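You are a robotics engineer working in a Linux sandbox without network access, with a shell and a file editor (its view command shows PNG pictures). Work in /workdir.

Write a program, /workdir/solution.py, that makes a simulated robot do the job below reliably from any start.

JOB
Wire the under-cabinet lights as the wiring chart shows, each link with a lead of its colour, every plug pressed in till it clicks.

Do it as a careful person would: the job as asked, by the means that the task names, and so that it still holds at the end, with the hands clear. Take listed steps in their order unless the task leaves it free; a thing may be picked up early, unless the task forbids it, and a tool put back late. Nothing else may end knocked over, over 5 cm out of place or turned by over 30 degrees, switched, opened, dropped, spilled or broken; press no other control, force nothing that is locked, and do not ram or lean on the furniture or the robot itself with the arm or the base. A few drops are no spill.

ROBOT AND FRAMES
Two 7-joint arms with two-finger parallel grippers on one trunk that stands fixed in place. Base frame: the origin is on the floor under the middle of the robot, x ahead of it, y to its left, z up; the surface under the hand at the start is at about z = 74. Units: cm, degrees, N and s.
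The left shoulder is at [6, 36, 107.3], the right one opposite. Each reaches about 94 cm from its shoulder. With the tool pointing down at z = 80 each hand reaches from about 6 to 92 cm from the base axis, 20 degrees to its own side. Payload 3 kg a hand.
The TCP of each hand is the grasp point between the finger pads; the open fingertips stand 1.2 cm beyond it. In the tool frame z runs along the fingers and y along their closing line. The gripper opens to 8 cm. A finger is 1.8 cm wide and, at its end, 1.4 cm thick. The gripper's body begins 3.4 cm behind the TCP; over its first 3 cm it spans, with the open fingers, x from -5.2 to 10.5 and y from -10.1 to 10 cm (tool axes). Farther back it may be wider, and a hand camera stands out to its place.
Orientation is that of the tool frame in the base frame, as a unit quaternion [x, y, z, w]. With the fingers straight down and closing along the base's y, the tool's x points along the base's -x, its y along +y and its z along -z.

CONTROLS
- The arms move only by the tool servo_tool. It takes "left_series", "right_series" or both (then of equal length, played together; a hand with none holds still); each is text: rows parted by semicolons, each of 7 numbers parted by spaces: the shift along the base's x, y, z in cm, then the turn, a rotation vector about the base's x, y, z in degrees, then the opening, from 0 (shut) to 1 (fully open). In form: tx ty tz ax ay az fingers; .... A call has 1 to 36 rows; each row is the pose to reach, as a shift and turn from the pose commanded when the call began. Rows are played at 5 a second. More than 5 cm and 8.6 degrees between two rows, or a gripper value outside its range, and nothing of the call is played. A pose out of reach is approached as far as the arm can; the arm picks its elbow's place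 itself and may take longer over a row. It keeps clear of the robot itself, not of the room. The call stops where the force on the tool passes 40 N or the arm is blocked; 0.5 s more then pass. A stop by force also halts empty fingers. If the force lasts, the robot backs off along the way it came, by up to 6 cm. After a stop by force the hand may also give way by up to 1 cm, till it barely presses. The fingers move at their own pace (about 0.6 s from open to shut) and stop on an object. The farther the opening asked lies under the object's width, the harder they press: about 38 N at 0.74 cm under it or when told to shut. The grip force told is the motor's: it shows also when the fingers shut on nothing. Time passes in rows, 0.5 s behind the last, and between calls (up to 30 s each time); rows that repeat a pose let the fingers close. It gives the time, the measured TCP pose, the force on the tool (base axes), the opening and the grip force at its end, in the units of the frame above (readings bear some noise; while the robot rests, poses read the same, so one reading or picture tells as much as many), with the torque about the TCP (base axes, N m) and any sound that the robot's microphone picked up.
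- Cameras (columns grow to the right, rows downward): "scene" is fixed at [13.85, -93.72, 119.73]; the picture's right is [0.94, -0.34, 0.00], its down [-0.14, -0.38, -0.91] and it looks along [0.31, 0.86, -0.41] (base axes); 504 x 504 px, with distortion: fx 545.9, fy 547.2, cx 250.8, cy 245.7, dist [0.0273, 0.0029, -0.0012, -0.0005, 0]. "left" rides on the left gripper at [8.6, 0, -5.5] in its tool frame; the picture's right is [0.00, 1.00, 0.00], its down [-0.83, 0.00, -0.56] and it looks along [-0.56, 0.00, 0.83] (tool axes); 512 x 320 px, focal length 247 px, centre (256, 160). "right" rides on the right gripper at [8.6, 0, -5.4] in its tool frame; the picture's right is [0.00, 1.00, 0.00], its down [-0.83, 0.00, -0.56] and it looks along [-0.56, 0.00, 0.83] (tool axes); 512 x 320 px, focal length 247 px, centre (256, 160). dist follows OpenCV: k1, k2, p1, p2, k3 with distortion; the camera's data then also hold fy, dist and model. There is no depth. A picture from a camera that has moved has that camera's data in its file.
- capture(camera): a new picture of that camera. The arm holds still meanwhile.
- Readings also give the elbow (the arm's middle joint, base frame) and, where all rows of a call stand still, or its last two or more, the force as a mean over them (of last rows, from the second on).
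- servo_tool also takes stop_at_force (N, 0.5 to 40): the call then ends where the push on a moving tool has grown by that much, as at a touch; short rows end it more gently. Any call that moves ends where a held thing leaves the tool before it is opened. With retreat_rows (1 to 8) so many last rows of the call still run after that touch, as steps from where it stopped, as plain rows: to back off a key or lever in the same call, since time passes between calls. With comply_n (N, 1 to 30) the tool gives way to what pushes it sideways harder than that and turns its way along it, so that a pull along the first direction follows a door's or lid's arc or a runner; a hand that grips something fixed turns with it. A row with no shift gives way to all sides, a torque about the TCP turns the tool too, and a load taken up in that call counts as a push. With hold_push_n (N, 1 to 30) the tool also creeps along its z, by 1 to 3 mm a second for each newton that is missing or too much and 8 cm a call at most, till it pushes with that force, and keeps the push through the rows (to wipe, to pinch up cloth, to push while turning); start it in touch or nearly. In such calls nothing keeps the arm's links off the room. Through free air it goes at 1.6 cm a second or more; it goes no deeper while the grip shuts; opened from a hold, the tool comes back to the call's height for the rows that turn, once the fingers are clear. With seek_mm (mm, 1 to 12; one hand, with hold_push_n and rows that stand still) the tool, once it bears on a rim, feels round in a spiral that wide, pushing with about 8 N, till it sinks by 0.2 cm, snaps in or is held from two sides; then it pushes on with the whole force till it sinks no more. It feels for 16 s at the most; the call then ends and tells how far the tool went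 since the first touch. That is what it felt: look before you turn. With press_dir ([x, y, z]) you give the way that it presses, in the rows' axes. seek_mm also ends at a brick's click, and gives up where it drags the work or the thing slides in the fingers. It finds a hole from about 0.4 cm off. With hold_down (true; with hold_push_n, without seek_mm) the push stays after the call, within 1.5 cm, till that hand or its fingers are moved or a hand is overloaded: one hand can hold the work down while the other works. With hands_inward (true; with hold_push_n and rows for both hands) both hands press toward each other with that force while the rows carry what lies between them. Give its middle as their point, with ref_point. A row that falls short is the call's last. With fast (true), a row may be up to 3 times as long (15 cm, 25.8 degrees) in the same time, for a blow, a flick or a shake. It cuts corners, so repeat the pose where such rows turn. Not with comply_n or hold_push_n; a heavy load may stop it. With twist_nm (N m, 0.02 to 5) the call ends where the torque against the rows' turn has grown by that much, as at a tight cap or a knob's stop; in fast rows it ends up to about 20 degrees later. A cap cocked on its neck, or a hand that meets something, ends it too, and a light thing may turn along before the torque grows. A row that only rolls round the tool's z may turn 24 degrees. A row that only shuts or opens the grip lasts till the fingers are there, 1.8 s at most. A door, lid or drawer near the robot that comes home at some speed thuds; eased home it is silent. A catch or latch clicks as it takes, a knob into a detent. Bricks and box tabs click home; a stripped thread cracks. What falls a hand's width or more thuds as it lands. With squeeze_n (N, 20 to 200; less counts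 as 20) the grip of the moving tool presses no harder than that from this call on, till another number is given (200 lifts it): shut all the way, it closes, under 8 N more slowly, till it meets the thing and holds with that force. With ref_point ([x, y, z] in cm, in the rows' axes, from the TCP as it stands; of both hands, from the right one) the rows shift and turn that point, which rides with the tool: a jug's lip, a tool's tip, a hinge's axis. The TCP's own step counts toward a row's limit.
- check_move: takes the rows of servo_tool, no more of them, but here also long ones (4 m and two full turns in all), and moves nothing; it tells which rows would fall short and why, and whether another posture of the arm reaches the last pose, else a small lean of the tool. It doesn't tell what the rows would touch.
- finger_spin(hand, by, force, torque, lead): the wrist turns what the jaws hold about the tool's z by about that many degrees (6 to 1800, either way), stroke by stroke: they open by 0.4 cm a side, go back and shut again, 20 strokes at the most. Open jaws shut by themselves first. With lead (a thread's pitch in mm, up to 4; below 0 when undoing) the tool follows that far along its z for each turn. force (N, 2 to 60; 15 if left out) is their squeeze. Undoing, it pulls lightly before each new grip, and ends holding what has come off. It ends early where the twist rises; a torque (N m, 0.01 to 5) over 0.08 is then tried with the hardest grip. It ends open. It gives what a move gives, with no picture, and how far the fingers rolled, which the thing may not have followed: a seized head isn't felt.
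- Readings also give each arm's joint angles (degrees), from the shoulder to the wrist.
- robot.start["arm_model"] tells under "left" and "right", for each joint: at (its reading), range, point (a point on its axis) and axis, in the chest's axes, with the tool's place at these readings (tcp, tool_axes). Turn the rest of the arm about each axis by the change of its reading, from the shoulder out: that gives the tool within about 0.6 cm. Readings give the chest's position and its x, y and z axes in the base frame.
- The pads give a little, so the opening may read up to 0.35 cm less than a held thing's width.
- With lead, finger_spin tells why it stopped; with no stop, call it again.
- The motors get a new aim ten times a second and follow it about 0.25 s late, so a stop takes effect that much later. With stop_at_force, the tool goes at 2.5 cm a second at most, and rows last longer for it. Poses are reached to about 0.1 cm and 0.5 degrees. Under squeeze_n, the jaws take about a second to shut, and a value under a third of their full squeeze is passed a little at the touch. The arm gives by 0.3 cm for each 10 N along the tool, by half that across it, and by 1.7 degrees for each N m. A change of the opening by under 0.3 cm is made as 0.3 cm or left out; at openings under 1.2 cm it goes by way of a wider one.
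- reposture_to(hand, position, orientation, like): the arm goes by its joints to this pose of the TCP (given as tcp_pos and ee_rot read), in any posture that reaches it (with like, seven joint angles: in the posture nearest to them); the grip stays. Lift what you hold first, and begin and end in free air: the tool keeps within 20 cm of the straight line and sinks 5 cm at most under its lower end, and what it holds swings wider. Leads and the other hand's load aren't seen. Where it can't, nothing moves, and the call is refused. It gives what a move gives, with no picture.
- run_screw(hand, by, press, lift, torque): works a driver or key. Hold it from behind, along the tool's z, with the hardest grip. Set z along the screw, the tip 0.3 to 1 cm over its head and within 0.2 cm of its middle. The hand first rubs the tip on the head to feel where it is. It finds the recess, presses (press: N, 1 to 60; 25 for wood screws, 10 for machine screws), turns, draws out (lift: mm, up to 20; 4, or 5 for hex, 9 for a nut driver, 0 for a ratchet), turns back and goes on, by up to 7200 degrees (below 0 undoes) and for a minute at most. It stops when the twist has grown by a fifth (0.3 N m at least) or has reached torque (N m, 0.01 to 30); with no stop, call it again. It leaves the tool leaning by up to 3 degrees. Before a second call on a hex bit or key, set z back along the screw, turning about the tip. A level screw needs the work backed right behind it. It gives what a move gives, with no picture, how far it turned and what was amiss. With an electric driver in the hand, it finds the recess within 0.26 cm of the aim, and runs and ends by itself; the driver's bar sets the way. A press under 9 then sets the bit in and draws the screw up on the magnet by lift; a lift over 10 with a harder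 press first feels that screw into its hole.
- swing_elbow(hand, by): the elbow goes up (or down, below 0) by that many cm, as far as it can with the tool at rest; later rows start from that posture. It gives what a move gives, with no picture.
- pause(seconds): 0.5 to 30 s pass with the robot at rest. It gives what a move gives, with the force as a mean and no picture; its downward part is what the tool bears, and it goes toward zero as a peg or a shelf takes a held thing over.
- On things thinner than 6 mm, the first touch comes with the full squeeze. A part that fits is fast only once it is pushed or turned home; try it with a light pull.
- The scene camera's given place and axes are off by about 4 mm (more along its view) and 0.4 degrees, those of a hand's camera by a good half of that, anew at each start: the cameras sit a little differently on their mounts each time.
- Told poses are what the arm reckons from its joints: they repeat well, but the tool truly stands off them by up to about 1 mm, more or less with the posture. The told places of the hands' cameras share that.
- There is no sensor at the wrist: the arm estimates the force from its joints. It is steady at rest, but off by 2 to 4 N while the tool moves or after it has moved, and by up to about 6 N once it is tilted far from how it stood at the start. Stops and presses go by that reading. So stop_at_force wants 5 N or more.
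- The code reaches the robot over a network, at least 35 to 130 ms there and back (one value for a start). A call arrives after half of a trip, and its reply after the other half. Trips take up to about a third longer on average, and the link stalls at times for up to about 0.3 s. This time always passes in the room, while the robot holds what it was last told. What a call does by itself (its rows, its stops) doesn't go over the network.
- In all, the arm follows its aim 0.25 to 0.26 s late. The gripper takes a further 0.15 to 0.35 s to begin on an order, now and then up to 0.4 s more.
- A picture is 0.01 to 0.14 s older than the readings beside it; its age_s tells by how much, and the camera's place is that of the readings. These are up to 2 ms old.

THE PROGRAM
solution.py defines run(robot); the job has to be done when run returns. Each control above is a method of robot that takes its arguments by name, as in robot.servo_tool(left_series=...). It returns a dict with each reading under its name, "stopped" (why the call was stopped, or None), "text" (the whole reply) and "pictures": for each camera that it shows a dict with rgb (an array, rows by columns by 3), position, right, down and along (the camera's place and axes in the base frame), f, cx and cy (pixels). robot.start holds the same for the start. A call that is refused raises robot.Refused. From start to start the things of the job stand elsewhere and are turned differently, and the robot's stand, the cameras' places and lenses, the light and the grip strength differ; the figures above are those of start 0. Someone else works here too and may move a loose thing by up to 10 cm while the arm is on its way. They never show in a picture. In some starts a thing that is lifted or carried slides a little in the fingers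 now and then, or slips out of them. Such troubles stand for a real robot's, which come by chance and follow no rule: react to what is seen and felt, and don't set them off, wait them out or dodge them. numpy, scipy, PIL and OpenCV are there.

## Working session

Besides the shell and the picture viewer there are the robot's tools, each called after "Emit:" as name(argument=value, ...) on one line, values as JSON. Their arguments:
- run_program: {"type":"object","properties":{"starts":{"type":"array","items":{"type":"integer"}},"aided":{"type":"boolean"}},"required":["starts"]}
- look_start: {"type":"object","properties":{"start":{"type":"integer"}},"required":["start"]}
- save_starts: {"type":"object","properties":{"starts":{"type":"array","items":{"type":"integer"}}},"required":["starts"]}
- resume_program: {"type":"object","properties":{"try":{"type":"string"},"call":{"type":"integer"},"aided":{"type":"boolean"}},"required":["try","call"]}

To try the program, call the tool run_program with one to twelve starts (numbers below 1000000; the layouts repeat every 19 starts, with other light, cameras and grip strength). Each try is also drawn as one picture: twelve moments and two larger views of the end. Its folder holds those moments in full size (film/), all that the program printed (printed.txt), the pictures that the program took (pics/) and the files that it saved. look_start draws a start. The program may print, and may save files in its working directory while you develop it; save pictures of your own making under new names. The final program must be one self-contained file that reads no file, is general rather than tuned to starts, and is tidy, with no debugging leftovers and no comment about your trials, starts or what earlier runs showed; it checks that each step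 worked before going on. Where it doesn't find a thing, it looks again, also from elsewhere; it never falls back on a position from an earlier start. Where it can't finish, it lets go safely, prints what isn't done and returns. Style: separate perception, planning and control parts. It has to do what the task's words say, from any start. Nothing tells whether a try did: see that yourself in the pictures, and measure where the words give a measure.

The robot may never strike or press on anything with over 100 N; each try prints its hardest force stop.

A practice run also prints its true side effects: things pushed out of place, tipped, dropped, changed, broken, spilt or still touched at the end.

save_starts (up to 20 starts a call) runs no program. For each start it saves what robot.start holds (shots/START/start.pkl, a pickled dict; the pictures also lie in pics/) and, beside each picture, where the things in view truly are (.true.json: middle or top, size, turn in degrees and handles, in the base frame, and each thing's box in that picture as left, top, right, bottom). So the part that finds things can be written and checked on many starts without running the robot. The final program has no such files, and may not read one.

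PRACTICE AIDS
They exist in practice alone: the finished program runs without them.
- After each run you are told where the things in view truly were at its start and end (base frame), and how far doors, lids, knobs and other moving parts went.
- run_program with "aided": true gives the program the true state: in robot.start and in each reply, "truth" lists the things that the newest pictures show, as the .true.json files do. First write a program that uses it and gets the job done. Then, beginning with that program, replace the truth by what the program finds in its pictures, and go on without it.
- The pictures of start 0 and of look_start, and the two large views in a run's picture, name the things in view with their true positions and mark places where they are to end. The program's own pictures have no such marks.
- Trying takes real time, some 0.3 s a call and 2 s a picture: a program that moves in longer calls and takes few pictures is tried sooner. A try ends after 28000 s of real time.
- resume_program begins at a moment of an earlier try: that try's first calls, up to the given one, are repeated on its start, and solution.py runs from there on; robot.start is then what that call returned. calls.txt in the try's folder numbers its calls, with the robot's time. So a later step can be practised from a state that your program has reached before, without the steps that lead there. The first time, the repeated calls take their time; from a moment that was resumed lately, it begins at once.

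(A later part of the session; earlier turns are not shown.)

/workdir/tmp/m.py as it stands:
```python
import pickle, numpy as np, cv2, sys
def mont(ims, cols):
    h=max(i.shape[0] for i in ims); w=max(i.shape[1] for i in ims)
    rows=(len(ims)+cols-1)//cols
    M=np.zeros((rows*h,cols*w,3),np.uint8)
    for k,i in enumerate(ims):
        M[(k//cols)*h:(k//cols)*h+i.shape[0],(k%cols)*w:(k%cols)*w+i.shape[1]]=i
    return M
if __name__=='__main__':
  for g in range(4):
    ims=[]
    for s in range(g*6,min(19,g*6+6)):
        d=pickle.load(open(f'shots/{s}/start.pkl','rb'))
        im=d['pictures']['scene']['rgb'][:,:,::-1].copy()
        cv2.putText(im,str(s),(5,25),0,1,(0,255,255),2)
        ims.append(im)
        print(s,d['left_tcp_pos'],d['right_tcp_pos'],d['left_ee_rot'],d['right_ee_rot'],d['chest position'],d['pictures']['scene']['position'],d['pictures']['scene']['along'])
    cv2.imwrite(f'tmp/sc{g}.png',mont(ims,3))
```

View /workdir/tmp/sc0.png

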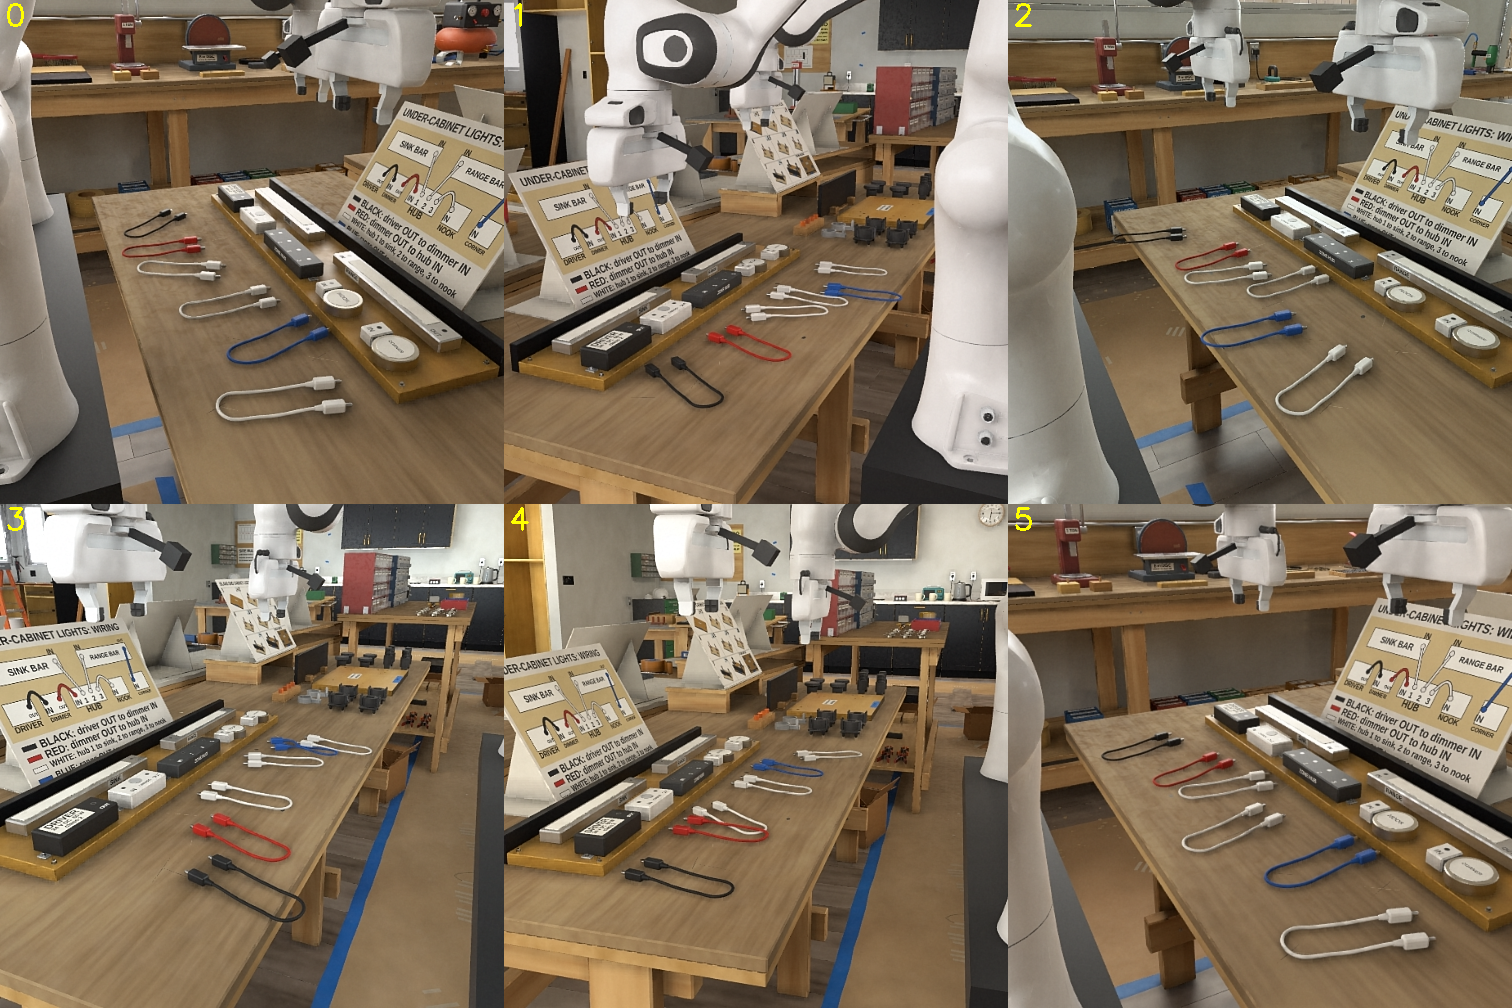

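View /workdir/tmp/sc1.png

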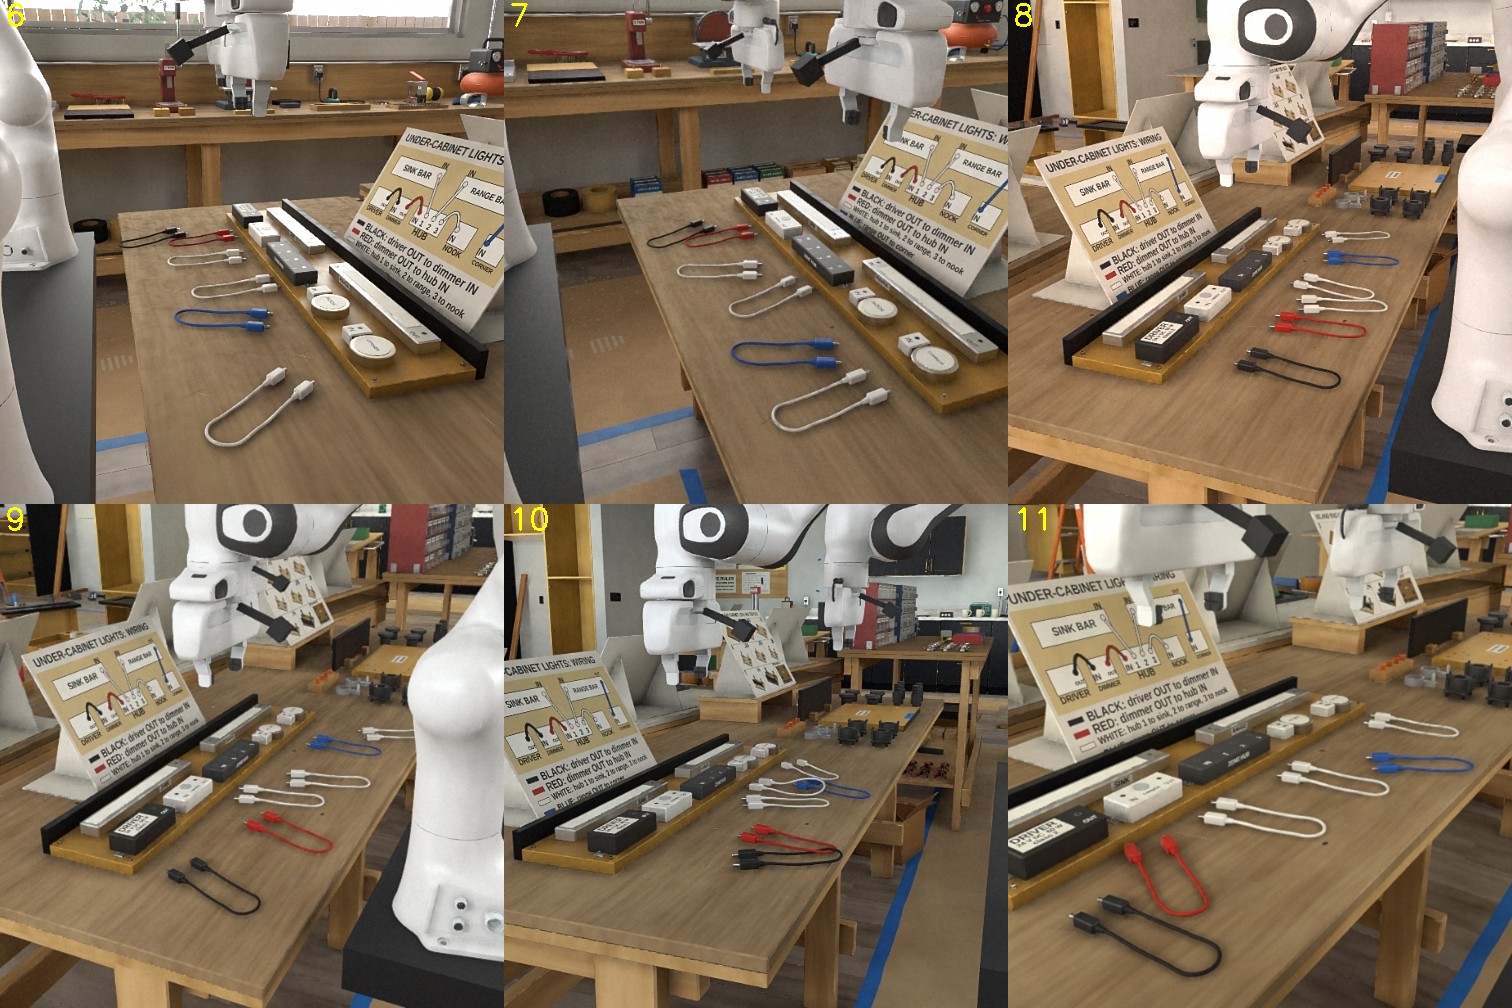

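View /workdir/tmp/sc2.png

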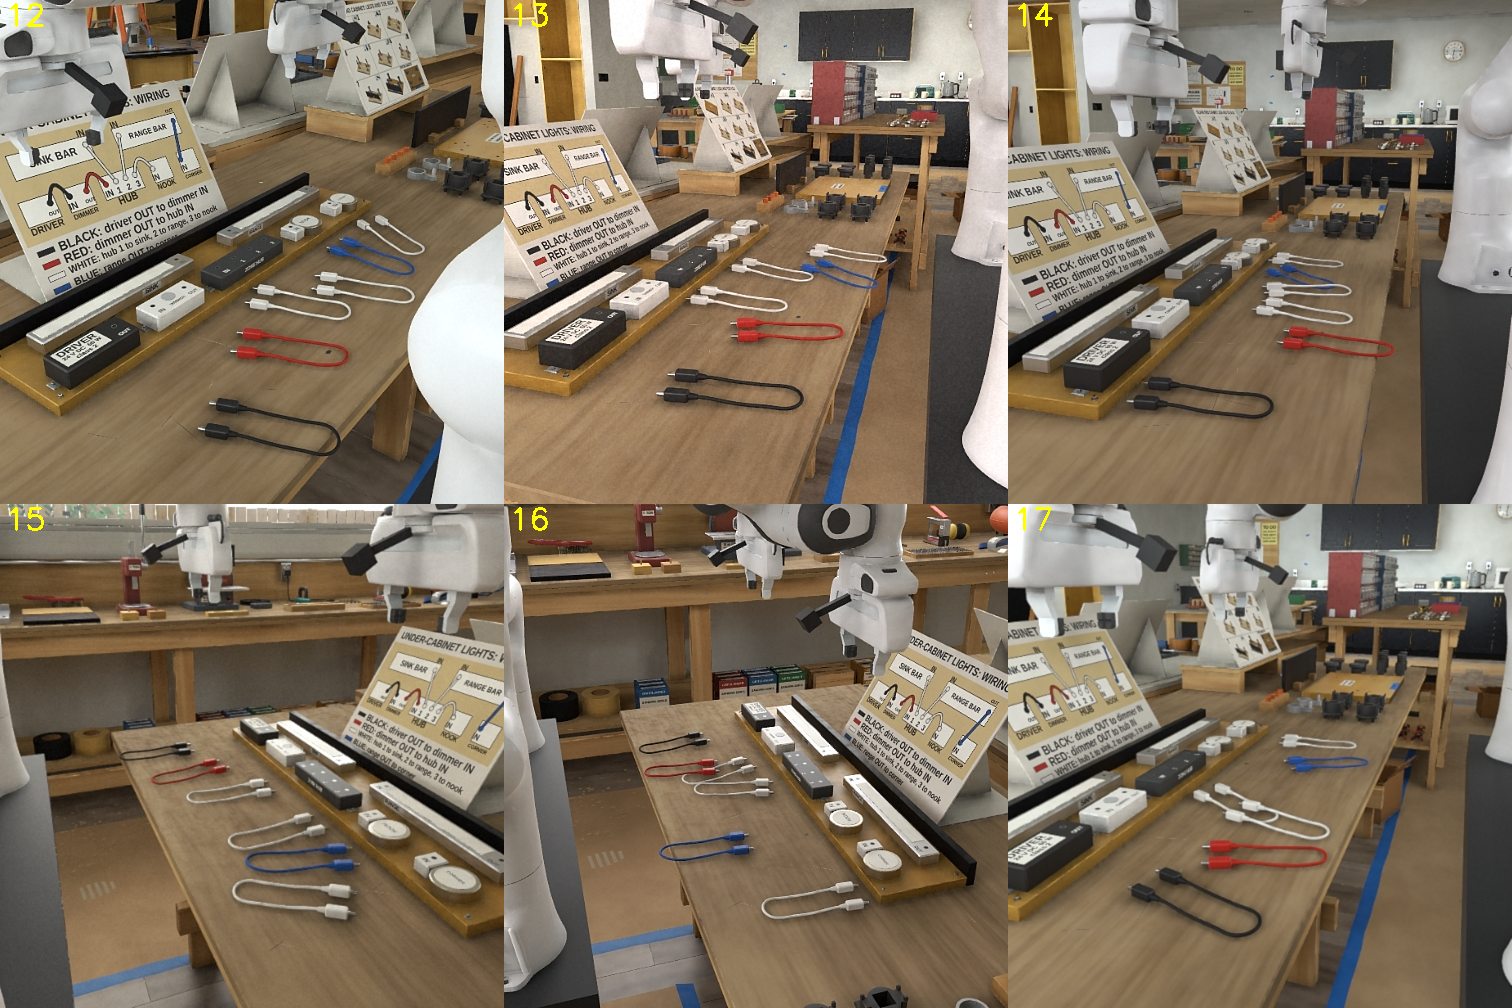

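```bash
cd /workdir; cat > tmp/m2.py <<'E'
import pickle, numpy as np, cv2, sys, json
sys.path.insert(0,'tmp')
from m import mont
for g in range(3):
    ims=[]
    for s in range(g*6,min(19,g*6+6)):
        d=pickle.load(open(f'shots/{s}/start.pkl','rb'))
        for c in ('left','right'):
            im=d['pictures'][c]['rgb'][::-1,::-1,::-1].copy()
            cv2.putText(im,str(s)+c,(5,25),0,1,(0,255,255),2)
            ims.append(im)
    cv2.imwrite(f'tmp/hc{g}.png',mont(ims,4))
for s in range(19):
    T=json.load(open(f'shots/{s}/pics/000_scene.true.json'))['things']
    print(s)
    for t in T:
        print('   ',t['name'],t['centre'],t.get('yaw'),t.get('tilt'),t.get('foot_top_z'),t.get('top_z')) if 'plug' in t['name'] or 'blue' in t['name'] or not 'lead' in t['name'] else None
E
python3 tmp/m2.py
```

```text
0
    black barrel plug [37.2, 25.3, 74.6] -54.0 90 [74.0, 75.3] None
    black barrel plug [39.8, 21.6, 74.6] -54.0 90 [74.0, 75.3] None
    red barrel plug [38.6, 7.8, 74.6] -97.0 90 [74.0, 75.3] None
    red barrel plug [38.1, 3.4, 74.6] -97.0 90 [74.0, 75.3] None
    white barrel plug [39.8, -5.0, 74.6] -121.0 90 [74.0, 75.3] None
    white barrel plug [37.5, -8.8, 74.6] -121.0 90 [74.0, 75.3] None
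    white barrel plug [44.0, -16.8, 74.6] -91.0 90 [74.0, 75.3] None
    white barrel plug [43.9, -21.3, 74.6] -91.0 90 [74.0, 75.3] None
    white barrel plug [43.0, -42.8, 74.6] -102.0 90 [74.0, 75.3] None
    white barrel plug [42.0, -47.2, 74.6] -102.0 90 [74.0, 75.3] None
    blue link lead [38.9, -32.1, 74.3] None None None 74.7
1
    black barrel plug [51.8, 38.2, 74.6] -120.0 90 [74.0, 75.3] None
    black barrel plug [49.5, 34.3, 74.6] -120.0 90 [74.0, 75.3] None
    red barrel plug [49.0, 22.8, 74.6] -108.0 90 [74.0, 75.3] None
    red barrel plug [47.6, 18.5, 74.6] -108.0 90 [74.0, 75.3] None
    white barrel plug [46.5, 10.5, 74.6] -53.0 90 [74.0, 75.3] None
    white barrel plug [49.2, 6.9, 74.6] -53.0 90 [74.0, 75.3] None
    white barrel plug [47.9, -2.3, 74.6] -85.0 90 [74.0, 75.3] None
    white barrel plug [48.3, -6.8, 74.6] -85.0 90 [74.0, 75.3] None
    white barrel plug [45.0, -23.3, 74.6] -76.0 90 [74.0, 75.3] None
    white barrel plug [46.1, -27.7, 74.6] -76.0 90 [74.0, 75.3] None
    blue link lead [30.6, -11.8, 74.3] None None None 74.7
2
    black barrel plug [42.2, 28.7, 74.6] -109.0 90 [74.0, 75.3] None
    black barrel plug [40.7, 24.4, 74.6] -109.0 90 [74.0, 75.3] None
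    red barrel plug [49.2, 14.3, 74.6] -83.0 90 [74.0, 75.3] None
    red barrel plug [49.8, 9.9, 74.6] -83.0 90 [74.0, 75.3] None
    white barrel plug [49.5, 2.9, 74.6] -107.0 90 [74.0, 75.3] None
    white barrel plug [48.2, -1.4, 74.6] -107.0 90 [74.0, 75.3] None
    white barrel plug [57.5, -3.6, 74.6] -89.0 90 [74.0, 75.3] None
    white barrel plug [57.6, -8.1, 74.6] -89.0 90 [74.0, 75.3] None
    white barrel plug [46.4, -28.6, 74.6] -72.0 90 [74.0, 75.3] None
    white barrel plug [47.8, -32.9, 74.6] -72.0 90 [74.0, 75.3] None
    blue link lead [36.0, -16.9, 74.3] None None None 74.7
3
    black barrel plug [48.7, 33.9, 74.6] -105.0 90 [74.0, 75.3] None
    black barrel plug [47.5, 29.5, 74.6] -105.0 90 [74.0, 75.3] None
    red barrel plug [54.2, 22.7, 74.6] -105.0 90 [74.0, 75.3] None
    red barrel plug [53.0, 18.3, 74.6] -105.0 90 [74.0, 75.3] None
    white barrel plug [59.1, 10.9, 74.6] -87.0 90 [74.0, 75.3] None
    white barrel plug [59.3, 6.4, 74.6] -87.0 90 [74.0, 75.3] None
    white barrel plug [58.0, -6.8, 74.6] -67.0 90 [74.0, 75.3] None
    white barrel plug [59.7, -10.9, 74.6] -67.0 90 [74.0, 75.3] None
    white barrel plug [52.2, -23.1, 74.6] -93.0 90 [74.0, 75.3] None
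    white barrel plug [51.9, -27.6, 74.6] -93.0 90 [74.0, 75.3] None
    blue link lead [50.3, -21.3, 74.3] None None None 74.7
4
    black barrel plug [60.5, 35.4, 74.6] -100.0 90 [74.0, 75.3] None
    black barrel plug [59.7, 31.0, 74.6] -100.0 90 [74.0, 75.3] None
    red barrel plug [61.0, 17.2, 74.6] -91.0 90 [74.0, 75.3] None
    red barrel plug [60.5, 12.1, 74.7] -94.0 88 [74.0, 75.4] None
    white barrel plug [61.5, 7.6, 74.6] -121.0 90 [74.0, 75.3] None
    white barrel plug [59.1, 3.8, 74.6] -122.0 90 [74.0, 75.3] None
    white barrel plug [59.4, -10.5, 74.6] -97.0 90 [74.0, 75.3] None
    white barrel plug [58.8, -14.9, 74.6] -97.0 90 [74.0, 75.3] None
    white barrel plug [50.6, -35.2, 74.6] -56.0 90 [74.0, 75.3] None
    white barrel plug [53.1, -39.0, 74.6] -56.0 90 [74.0, 75.3] None
    blue link lead [50.8, -25.0, 74.3] None None None 74.7
5
    black barrel plug [43.4, 31.1, 74.6] -77.0 90 [74.0, 75.3] None
    black barrel plug [44.4, 26.7, 74.6] -77.0 90 [74.0, 75.3] None
    red barrel plug [47.6, 16.2, 74.6] -74.0 90 [74.0, 75.3] None
    red barrel plug [48.9, 11.8, 74.6] -74.0 90 [74.0, 75.3] None
    white barrel plug [51.5, 4.5, 74.6] -100.0 90 [74.0, 75.3] None
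    white barrel plug [50.7, 0.1, 74.6] -100.0 90 [74.0, 75.3] None
    white barrel plug [45.2, -6.7, 74.6] -77.0 90 [74.0, 75.3] None
    white barrel plug [46.2, -11.1, 74.6] -77.0 90 [74.0, 75.3] None
    white barrel plug [47.8, -37.7, 74.6] -108.0 90 [74.0, 75.3] None
    white barrel plug [46.4, -42.0, 74.6] -108.0 90 [74.0, 75.3] None
    blue link lead [43.6, -24.2, 74.3] None None None 74.7
6
    black barrel plug [34.5, 43.6, 74.6] -70.0 90 [74.0, 75.3] None
    black barrel plug [36.0, 39.5, 74.6] -70.0 90 [74.0, 75.3] None
    red barrel plug [46.6, 38.8, 74.6] -85.0 90 [74.0, 75.3] None
    red barrel plug [46.7, 34.3, 74.6] -86.0 90 [74.0, 75.3] None
    white barrel plug [45.4, 24.8, 74.6] -97.0 90 [74.0, 75.3] None
    white barrel plug [44.9, 20.3, 74.6] -97.0 90 [74.0, 75.3] None
    white barrel plug [47.6, 9.6, 74.6] -90.0 90 [74.0, 75.3] None
    white barrel plug [47.6, 5.1, 74.6] -90.0 90 [74.0, 75.3] None
    white barrel plug [39.9, -22.0, 74.6] -57.0 90 [74.0, 75.3] None
    white barrel plug [42.4, -25.7, 74.6] -57.0 90 [74.0, 75.3] None
    blue link lead [34.4, -2.5, 74.3] None None None 74.7
7
    black barrel plug [47.4, 35.8, 74.6] -69.0 90 [74.0, 75.3] None
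    black barrel plug [49.0, 31.6, 74.6] -69.0 90 [74.0, 75.3] None
    red barrel plug [56.4, 29.8, 74.6] -95.0 90 [74.0, 75.3] None
    red barrel plug [56.0, 25.3, 74.6] -95.0 90 [74.0, 75.3] None
    white barrel plug [51.8, 12.5, 74.6] -112.0 90 [74.0, 75.3] None
    white barrel plug [50.0, 8.3, 74.6] -112.0 90 [74.0, 75.3] None
    white barrel plug [55.8, 3.7, 74.6] -74.0 90 [74.0, 75.3] None
    white barrel plug [57.1, -0.7, 74.6] -74.0 90 [74.0, 75.3] None
    white barrel plug [53.5, -24.1, 74.6] -84.0 90 [74.0, 75.3] None
    white barrel plug [54.0, -28.6, 74.6] -84.0 90 [74.0, 75.3] None
    blue link lead [44.3, -14.4, 74.3] None None None 74.7
8
    black barrel plug [40.3, 37.4, 74.6] -94.0 90 [74.0, 75.3] None
    black barrel plug [40.0, 32.9, 74.6] -94.0 90 [74.0, 75.3] None
    red barrel plug [39.7, 22.7, 74.6] -82.0 90 [74.0, 75.3] None
    red barrel plug [40.3, 18.2, 74.6] -82.0 90 [74.0, 75.3] None
    white barrel plug [37.4, 13.7, 74.6] -67.0 90 [74.0, 75.3] None
    white barrel plug [39.2, 9.5, 74.6] -68.0 90 [74.0, 75.3] None
    white barrel plug [42.8, 3.3, 74.6] -96.0 90 [74.0, 75.3] None
    white barrel plug [42.1, -1.2, 74.6] -96.0 90 [74.0, 75.3] None
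    white barrel plug [43.5, -26.7, 74.6] -54.0 90 [74.0, 75.3] None
    white barrel plug [46.1, -30.3, 74.6] -54.0 90 [74.0, 75.3] None
    blue link lead [32.9, -16.8, 74.3] None None None 74.7
9
    black barrel plug [43.6, 44.1, 74.6] -109.0 90 [74.0, 75.3] None
    black barrel plug [42.1, 39.8, 74.6] -109.0 90 [74.0, 75.3] None
    red barrel plug [39.6, 25.1, 74.6] -105.0 90 [74.0, 75.3] None
    red barrel plug [38.4, 20.8, 74.6] -105.0 90 [74.0, 75.3] None
    white barrel plug [45.3, 16.0, 74.6] -75.0 90 [74.0, 75.3] None
    white barrel plug [46.4, 11.7, 74.6] -75.0 90 [74.0, 75.3] None
    white barrel plug [39.4, 5.6, 74.6] -70.0 90 [74.0, 75.3] None
    white barrel plug [40.9, 1.4, 74.6] -70.0 90 [74.0, 75.3] None
    white barrel plug [32.8, -25.1, 74.6] -60.0 90 [74.0, 75.3] None
    white barrel plug [35.1, -28.9, 74.6] -60.0 90 [74.0, 75.3] None
    blue link lead [34.5, -17.5, 74.3] None None None 74.7
10
    black barrel plug [48.3, 32.2, 74.6] -62.0 90 [74.0, 75.3] None
    black barrel plug [49.9, 28.6, 74.6] -60.0 90 [74.0, 75.3] None
    red barrel plug [52.1, 21.8, 74.6] -100.0 90 [74.0, 75.3] None
    red barrel plug [51.5, 17.2, 74.6] -100.0 90 [74.0, 75.3] None
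    white barrel plug [57.3, 4.9, 74.6] -65.0 90 [74.0, 75.3] None
    white barrel plug [59.2, 0.8, 74.6] -65.0 90 [74.0, 75.3] None
    white barrel plug [61.5, -7.0, 74.6] -95.0 90 [74.0, 75.3] None
    white barrel plug [61.0, -11.4, 74.6] -95.0 90 [74.0, 75.3] None
    white barrel plug [61.3, -26.7, 74.6] -125.0 90 [74.0, 75.3] None
    white barrel plug [58.7, -30.4, 74.6] -125.0 90 [74.0, 75.3] None
    blue link lead [44.3, -11.3, 74.3] None None None 74.7
11
    black barrel plug [51.7, 48.5, 74.6] -88.0 90 [74.0, 75.3] None
    black barrel plug [51.6, 44.7, 74.6] -83.0 90 [74.0, 75.3] None
    red barrel plug [57.6, 36.2, 74.6] -118.0 90 [74.0, 75.3] None
    red barrel plug [55.5, 32.2, 74.6] -118.0 90 [74.0, 75.3] None
    white barrel plug [55.2, 23.7, 74.6] -72.0 90 [74.0, 75.3] None
    white barrel plug [56.6, 19.4, 74.6] -72.0 90 [74.0, 75.3] None
    white barrel plug [54.2, 6.9, 74.6] -78.0 90 [74.0, 75.3] None
    white barrel plug [55.2, 2.5, 74.6] -78.0 90 [74.0, 75.3] None
    white barrel plug [54.4, -22.2, 74.6] -78.0 90 [74.0, 75.3] None
    white barrel plug [55.4, -26.6, 74.6] -78.0 90 [74.0, 75.3] None
    blue link lead [38.9, -11.5, 74.3] None None None 74.7
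12
    black barrel plug [37.9, 31.8, 74.6] -66.0 90 [74.0, 75.3] None
    black barrel plug [39.8, 27.7, 74.6] -66.0 90 [74.0, 75.3] None
    red barrel plug [44.4, 17.8, 74.6] -63.0 90 [74.0, 75.3] None
    red barrel plug [46.5, 13.8, 74.6] -63.0 90 [74.0, 75.3] None
    white barrel plug [50.5, 6.7, 74.6] -68.0 90 [74.0, 75.3] None
    white barrel plug [52.2, 2.6, 74.6] -68.0 90 [74.0, 75.3] None
    white barrel plug [44.5, -3.2, 74.6] -66.0 90 [74.0, 75.3] None
    white barrel plug [46.3, -7.3, 74.6] -66.0 90 [74.0, 75.3] None
    white barrel plug [51.6, -29.5, 74.6] -115.0 90 [74.0, 75.3] None
    white barrel plug [49.7, -33.6, 74.6] -115.0 90 [74.0, 75.3] None
    blue link lead [41.5, -18.7, 74.3] None None None 74.7
13
    black barrel plug [43.4, 37.8, 74.6] -80.0 90 [74.0, 75.3] None
    black barrel plug [44.1, 33.4, 74.6] -80.0 90 [74.0, 75.3] None
    red barrel plug [40.7, 20.5, 74.6] -69.0 90 [74.0, 75.3] None
    red barrel plug [42.3, 16.3, 74.6] -69.0 90 [74.0, 75.3] None
    white barrel plug [52.4, 9.8, 74.6] -88.0 90 [74.0, 75.3] None
    white barrel plug [52.6, 5.3, 74.6] -88.0 90 [74.0, 75.3] None
    white barrel plug [51.8, -7.9, 74.6] -99.0 90 [74.0, 75.3] None
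    white barrel plug [51.1, -12.4, 74.6] -99.0 90 [74.0, 75.3] None
    white barrel plug [39.8, -22.8, 74.6] -92.0 90 [74.0, 75.3] None
    white barrel plug [39.6, -27.3, 74.6] -92.0 90 [74.0, 75.3] None
    blue link lead [30.8, -10.1, 74.3] None None None 74.7
14
    black barrel plug [46.4, 27.1, 74.6] -84.0 90 [74.0, 75.3] None
    black barrel plug [46.9, 22.6, 74.6] -84.0 90 [74.0, 75.3] None
    red barrel plug [34.0, 6.5, 74.6] -88.0 90 [74.0, 75.3] None
    red barrel plug [34.1, 2.0, 74.6] -88.0 90 [74.0, 75.3] None
    white barrel plug [41.3, -5.5, 74.6] -96.0 90 [74.0, 75.3] None
    white barrel plug [40.9, -9.9, 74.6] -96.0 90 [74.0, 75.3] None
    white barrel plug [41.8, -15.1, 74.6] -72.0 90 [74.0, 75.3] None
    white barrel plug [43.1, -18.8, 74.7] -72.0 89 [74.0, 75.4] None
    white barrel plug [46.8, -37.3, 74.6] -90.0 90 [74.0, 75.3] None
    white barrel plug [46.8, -41.8, 74.6] -90.0 90 [74.0, 75.3] None
    blue link lead [37.2, -25.4, 74.3] None None None 74.7
15
    black barrel plug [45.8, 41.9, 74.6] -95.0 90 [74.0, 75.3] None
    black barrel plug [45.4, 37.4, 74.6] -95.0 90 [74.0, 75.3] None
    red barrel plug [48.7, 29.1, 74.6] -82.0 90 [74.0, 75.3] None
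    red barrel plug [49.4, 24.6, 74.6] -82.0 90 [74.0, 75.3] None
    white barrel plug [53.9, 15.4, 74.6] -96.0 90 [74.0, 75.3] None
    white barrel plug [53.4, 10.9, 74.6] -96.0 90 [74.0, 75.3] None
    white barrel plug [55.4, -1.0, 74.6] -88.0 90 [74.0, 75.3] None
    white barrel plug [55.5, -5.5, 74.6] -88.0 90 [74.0, 75.3] None
    white barrel plug [50.6, -21.1, 74.6] -125.0 90 [74.0, 75.3] None
    white barrel plug [48.0, -24.8, 74.6] -125.0 90 [74.0, 75.3] None
    blue link lead [47.1, -11.1, 74.3] None None None 74.7
16
    black barrel plug [47.2, 27.1, 74.6] -84.0 90 [74.0, 75.3] None
    black barrel plug [47.7, 22.6, 74.6] -84.0 90 [74.0, 75.3] None
    red barrel plug [46.7, 11.7, 74.6] -101.0 90 [74.0, 75.3] None
    red barrel plug [45.7, 7.3, 74.7] -101.0 89 [74.0, 75.4] None
    white barrel plug [53.1, 10.3, 74.6] -79.0 90 [74.0, 75.3] None
    white barrel plug [54.0, 5.9, 74.6] -79.0 90 [74.0, 75.3] None
    white barrel plug [55.1, -0.8, 74.6] -108.0 90 [74.0, 75.3] None
    white barrel plug [53.7, -5.1, 74.6] -108.0 90 [74.0, 75.3] None
    white barrel plug [56.3, -39.0, 74.6] -95.0 90 [74.0, 75.3] None
    white barrel plug [55.9, -43.4, 74.6] -95.0 90 [74.0, 75.3] None
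    blue link lead [35.5, -20.4, 74.3] None None None 74.7
17
    black barrel plug [50.5, 37.5, 74.6] -105.0 90 [74.0, 75.3] None
    black barrel plug [49.4, 33.1, 74.6] -105.0 90 [74.0, 75.3] None
    red barrel plug [45.2, 28.0, 74.6] -67.0 90 [74.0, 75.3] None
    red barrel plug [47.0, 23.9, 74.6] -67.0 90 [74.0, 75.3] None
    white barrel plug [48.8, 13.9, 74.6] -101.0 90 [74.0, 75.3] None
    white barrel plug [47.9, 9.5, 74.7] -101.0 89 [74.0, 75.4] None
    white barrel plug [56.9, 8.4, 74.6] -115.0 90 [74.0, 75.3] None
    white barrel plug [55.0, 4.4, 74.6] -115.0 90 [74.0, 75.3] None
    white barrel plug [52.2, -25.6, 74.6] -78.0 90 [74.0, 75.3] None
    white barrel plug [53.1, -30.0, 74.6] -77.0 90 [74.0, 75.3] None
    blue link lead [39.7, -17.9, 74.3] None None None 74.7
18
    black barrel plug [47.2, 30.6, 74.6] -74.0 90 [74.0, 75.3] None
    black barrel plug [48.4, 26.3, 74.6] -74.0 90 [74.0, 75.3] None
    red barrel plug [60.5, 24.5, 74.6] -66.0 90 [74.0, 75.3] None
    red barrel plug [62.4, 20.3, 74.6] -66.0 90 [74.0, 75.3] None
    white barrel plug [53.8, 8.3, 74.6] -106.0 90 [74.0, 75.3] None
    white barrel plug [52.6, 4.0, 74.6] -106.0 90 [74.0, 75.3] None
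    white barrel plug [57.0, -5.6, 74.6] -116.0 90 [74.0, 75.3] None
    white barrel plug [55.1, -9.6, 74.6] -116.0 90 [74.0, 75.3] None
    white barrel plug [57.3, -29.3, 74.6] -121.0 90 [74.0, 75.3] None
    white barrel plug [55.0, -33.1, 74.6] -120.0 90 [74.0, 75.3] None
    blue link lead [51.1, -16.6, 74.3] None None None 74.7
```

View /workdir/tmp/hc0.png

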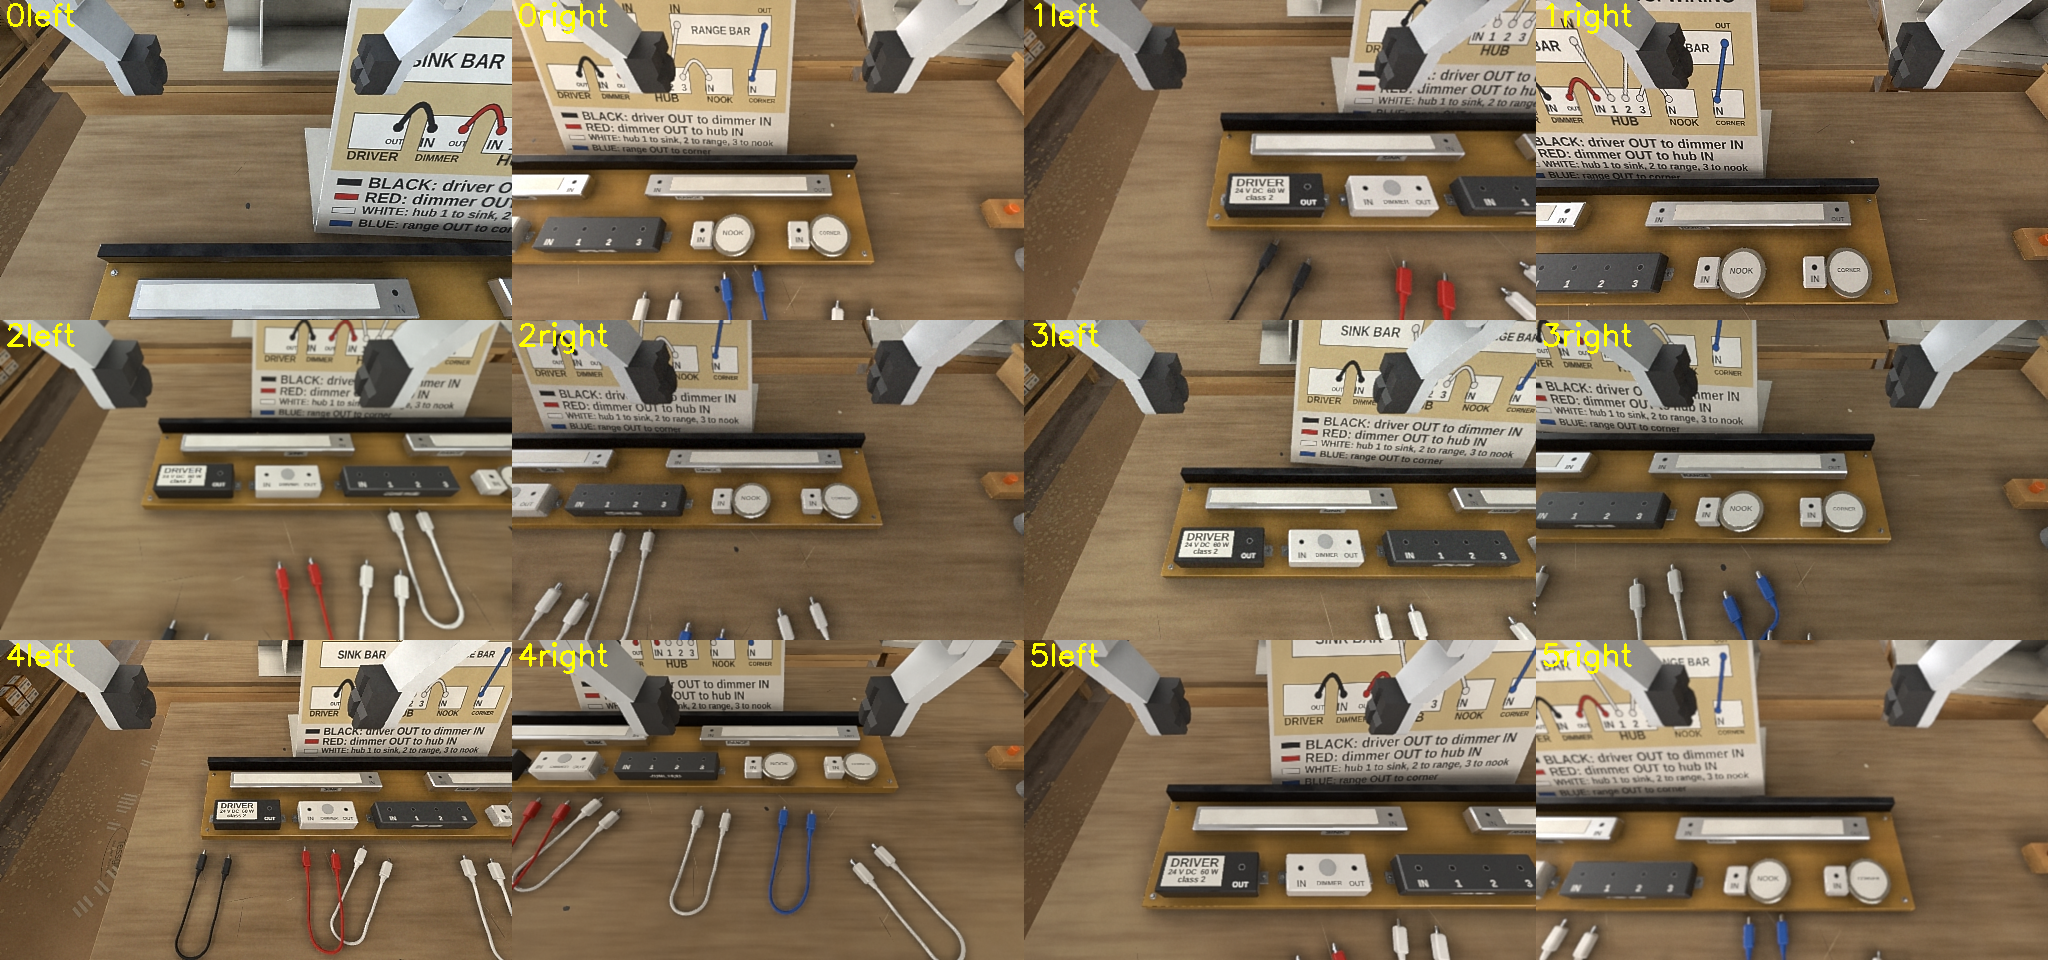

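```bash
cd /workdir; mkdir -p dev; cat > dev/base0.py <<'E'
import numpy as np, pickle, time
from scipy.spatial.transform import Rotation as Rot
DOWN=np.array([[-1,0,0],[0,1,0],[0,0,-1.]])
def Rz(d): return Rot.from_euler('z',d,degrees=True).as_matrix()
def Ry(d): return Rot.from_euler('y',d,degrees=True).as_matrix()
def Rx(d): return Rot.from_euler('x',d,degrees=True).as_matrix()
class B:
    def __init__(s,robot):
        s.r=robot; s.st=dict(robot.start); s.log=[]; s.open={h:min(1,s.st[h+'_gripper_width']/8) for h in('left','right')}
    def upd(s,o):
        s.st.update({k:v for k,v in o.items()}); return o
    def pose(s,h):
        return np.array(s.st[h+'_tcp_pos'],float),Rot.from_quat(s.st[h+'_ee_rot']).as_matrix()
    def rows(s,h,p,R,op,n=None,step=4.0,ang=7.5):
        p0,R0=s.pose(h); d=np.array(p)-p0; rv=Rot.from_matrix(R@R0.T).as_rotvec(degrees=True)
        if n is None: n=int(max(1,np.ceil(np.linalg.norm(d)/step),np.ceil(np.linalg.norm(rv)/ang)))
        return n,';'.join(' '.join('%.3f'%v for v in [*(d*k/n),*(rv*k/n),op]) for k in range(1,n+1))
    def move(s,tg,step=4.0,ang=7.5,**kw):
        n=max(s.rows(h,*t[:2],1,None,step,ang)[0] for h,t in tg.items()); a={}
        for h,t in tg.items():
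            if len(t)>2: s.open[h]=t[2]
            a[h+'_series']=s.rows(h,t[0],t[1],s.open[h],n)[1]
        t0=time.time(); o=s.upd(s.r.servo_tool(**a,**kw))
        print('move',n,'rows', 'stopped',o['stopped'],'t',o['time_s'],'pics',list(o.get('pictures',{})))
        for h,t in tg.items():
            p,R=s.pose(h); print('   ',h,p,'err',np.round(p-t[0],2),round(np.degrees(Rot.from_matrix(R@t[1].T).magnitude()),2),'F',o.get(h+'_contact_force'),'w',o.get(h+'_gripper_width'),'q',o.get(h+'_joint angles'))
        return o
    def cap(s,c,tag=''):
        o=s.upd(s.r.capture(camera=c)); s.log.append((tag,c,o['pictures'][c],{k:v for k,v in s.st.items() if k!='pictures'})); return o['pictures'][c]
    def save(s): pickle.dump(s.log,open('log.pkl','wb'))
E
cat dev/base0.py > solution.py; cat >> solution.py <<'E'
def run(robot):
    import os,sys
    print(os.getcwd(),sys.version,[a for a in dir(robot) if not a.startswith('__')])
    b=B(robot)
    R=Ry(25)@DOWN
    o=b.move({'left':([50,25,100],R),'right':([50,-25,100],R)})
    print(o['text']); print(o.keys())
    b.cap('left');b.cap('right')
    for yl,yr in((22,-38),(10,-28),(0,-40)):
        for z,x,t in((90,54,34),(86,52,0)):
            R=Ry(t)@DOWN
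            o=b.move({'left':([x,yl,z],R),'right':([x,yr,z],R)})
            b.cap('left');b.cap('right')
    R=Ry(25)@DOWN
    b.move({'left':([50,30,100],R),'right':([50,-14,92],R)})
    b.cap('right')
    b.move({'left':([40,23,82],DOWN),'right':([44,-19,80],DOWN)})
    b.cap('left');b.cap('right');b.cap('scene')
    print(b.st['text'])
    b.save()
E
```

```text
(no output)
```

Emit:
run_program(starts=[0], aided=true)

```text
start 0: the program ran to its end; ended at 17 s after 27 calls; force stops 0; side effects: none; picture: runs/002_start0/film.png
truly, at the start (base frame, cm): black link lead middle [31.7, 18.5, 74.3]; black barrel plug middle [37.2, 25.3, 74.6], turned -54.0 degrees; black barrel plug middle [39.8, 21.6, 74.6], turned -54.0 degrees; red link lead middle [30.0, 6.7, 74.3]; red barrel plug middle [38.6, 7.8, 74.6], turned -97.0 degrees; red barrel plug middle [38.1, 3.4, 74.6], turned -97.0 degrees; white link lead middle [31.4, -2.5, 74.3]; white barrel plug middle [39.8, -5.0, 74.6], turned -121.0 degrees; white barrel plug middle [37.5, -8.8, 74.6], turned -121.0 degrees; white link lead middle [35.5, -18.9, 74.3]; white barrel plug middle [44.0, -16.8, 74.6], turned -91.0 degrees; white barrel plug middle [43.9, -21.3, 74.6], turned -91.0 degrees; white link lead middle [34.2, -43.2, 74.3]; white barrel plug middle [43.0, -42.8, 74.6], turned -102.0 degrees; white barrel plug middle [42.0, -47.2, 74.6], turned -102.0 degrees; blue link lead middle [38.9, -32.1, 74.3]
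truly, at the end (base frame, cm): black link lead middle [31.7, 18.5, 74.3]; black barrel plug middle [37.2, 25.3, 74.6], turned -54.0 degrees; black barrel plug middle [39.8, 21.6, 74.6], turned -54.0 degrees; red link lead middle [30.0, 6.7, 74.3]; red barrel plug middle [38.6, 7.8, 74.6], turned -97.0 degrees; red barrel plug middle [38.1, 3.4, 74.6], turned -97.0 degrees; white link lead middle [31.4, -2.5, 74.3]; white barrel plug middle [39.8, -5.0, 74.6], turned -121.0 degrees; white barrel plug middle [37.5, -8.8, 74.6], turned -121.0 degrees; white link lead middle [35.5, -18.9, 74.3]; white barrel plug middle [44.0, -16.8, 74.6], turned -91.0 degrees; white barrel plug middle [43.9, -21.3, 74.6], turned -91.0 degrees; white link lead middle [34.2, -43.2, 74.3]; white barrel plug middle [43.0, -42.8, 74.6], turned -102.0 degrees; white barrel plug middle [42.0, -47.2, 74.6], turned -102.0 degrees; blue link lead middle [38.9, -32.1, 74.3]
rn about the tool's z of", 'chest position', 'chest axes', 'truth', 'pictures'])
move 5 rows stopped None t 3.7 pics []
    left [54.02 21.96 89.98] err [ 0.02 -0.04 -0.02] 0.33 F [0.6, 0.0, 1.2] w 8.01 q [11.7, 24.4, 2.0, 109.6, 6.7, 79.4, 10.8]
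    right [ 53.99 -38.06  90.07] err [-0.01 -0.06  0.07] 0.27 F [-1.2, 1.4, 1.6] w 8.01 q [-1.3, 22.0, -0.8, 113.2, -0.8, 79.0, -1.8]
move 5 rows stopped None t 5.3 pics []
    left [52.02 22.06 85.97] err [ 0.02  0.06 -0.03] 0.26 F [-0.1, 0.0, 1.3] w 8.01 q [15.5, 10.9, 1.2, 141.3, 0.1, 27.9, 16.7]
    right [ 52.08 -37.96  86.03] err [0.08 0.04 0.03] 0.36 F [-0.5, -0.6, -0.1] w 8.01 q [-1.5, 8.3, -0.8, 145.0, -0.4, 26.7, -2.1]
move 5 rows stopped None t 7.1 pics []
    left [53.96  9.96 90.  ] err [-0.04 -0.04  0.  ] 0.12 F [0.2, -0.6, 0.4] w 8.01 q [17.5, 30.2, 7.4, 100.6, 10.0, 80.8, 20.3]
    right [ 53.98 -28.06  89.98] err [-0.02 -0.06 -0.02] 0.36 F [-1.1, 2.1, -0.7] w 8.01 q [4.1, 22.6, 4.0, 112.4, 2.9, 78.8, 6.4]
move 5 rows stopped None t 8.8 pics []
    left [52.1  10.03 86.03] err [0.1  0.03 0.03] 0.26 F [-1.1, 0.4, 0.1] w 8.01 q [25.2, 16.9, 4.1, 131.7, -2.6, 31.5, 31.5]
    right [ 52.02 -27.89  85.96] err [ 0.02  0.11 -0.04] 0.47 F [1.4, -0.2, 0.3] w 8.01 q [6.1, 9.2, 3.7, 144.1, -0.6, 26.6, 10.5]
move 5 rows stopped None t 10.6 pics []
    left [ 5.389e+01 -7.000e-02  8.994e+01] err [-0.11 -0.07 -0.06] 0.23 F [0.4, -0.9, 0.9] w 8.01 q [22.8, 38.3, 10.9, 88.0, 11.1, 83.5, 28.8]
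    right [ 54.02 -40.13  89.96] err [ 0.02 -0.13 -0.04] 0.47 F [-0.9, 0.8, -0.5] w 8.01 q [-2.3, 22.3, -1.8, 112.8, -1.6, 79.3, -3.6]
move 5 rows stopped None t 12.2 pics []
    left [52.1   0.1  86.06] err [0.1  0.1  0.06] 0.4 F [0.6, 0.1, 1.2] w 8.01 q [32.6, 23.9, 5.3, 120.2, -3.7, 35.9, 40.6]
    right [ 51.94 -39.95  86.09] err [-0.06  0.05  0.09] 0.11 F [1.7, 0.3, -0.3] w 8.01 q [-3.3, 8.2, -1.6, 145.1, 0.6, 26.5, -5.4]
move 9 rows stopped None t 14.7 pics []
    left [ 49.87  29.91 100.02] err [-0.13 -0.09  0.02] 0.26 F [0.4, -1.5, 0.6] w 8.01 q [10.1, 1.8, -3.5, 124.7, 3.0, 78.4, 5.2]
    right [ 50.02 -14.01  91.9 ] err [ 0.02 -0.01 -0.1 ] 0.27 F [0.3, -0.4, -1.0] w 8.01 q [12.4, 15.5, 11.3, 120.0, 7.2, 68.1, 20.0]
move 6 rows stopped None t 16.7 pics []
    left [39.99 23.04 81.97] err [-0.01  0.04 -0.03] 0.34 F [-0.8, 0.0, 1.1] w 8.01 q [16.9, 4.6, 3.6, 162.0, -1.2, 13.6, 21.9]
    right [ 43.94 -19.02  80.05] err [-0.06 -0.02  0.05] 0.43 F [0.8, 0.0, 0.5] w 8.01 q [16.7, 13.9, 6.1, 152.5, -5.8, 13.4, 28.2]
taken
```

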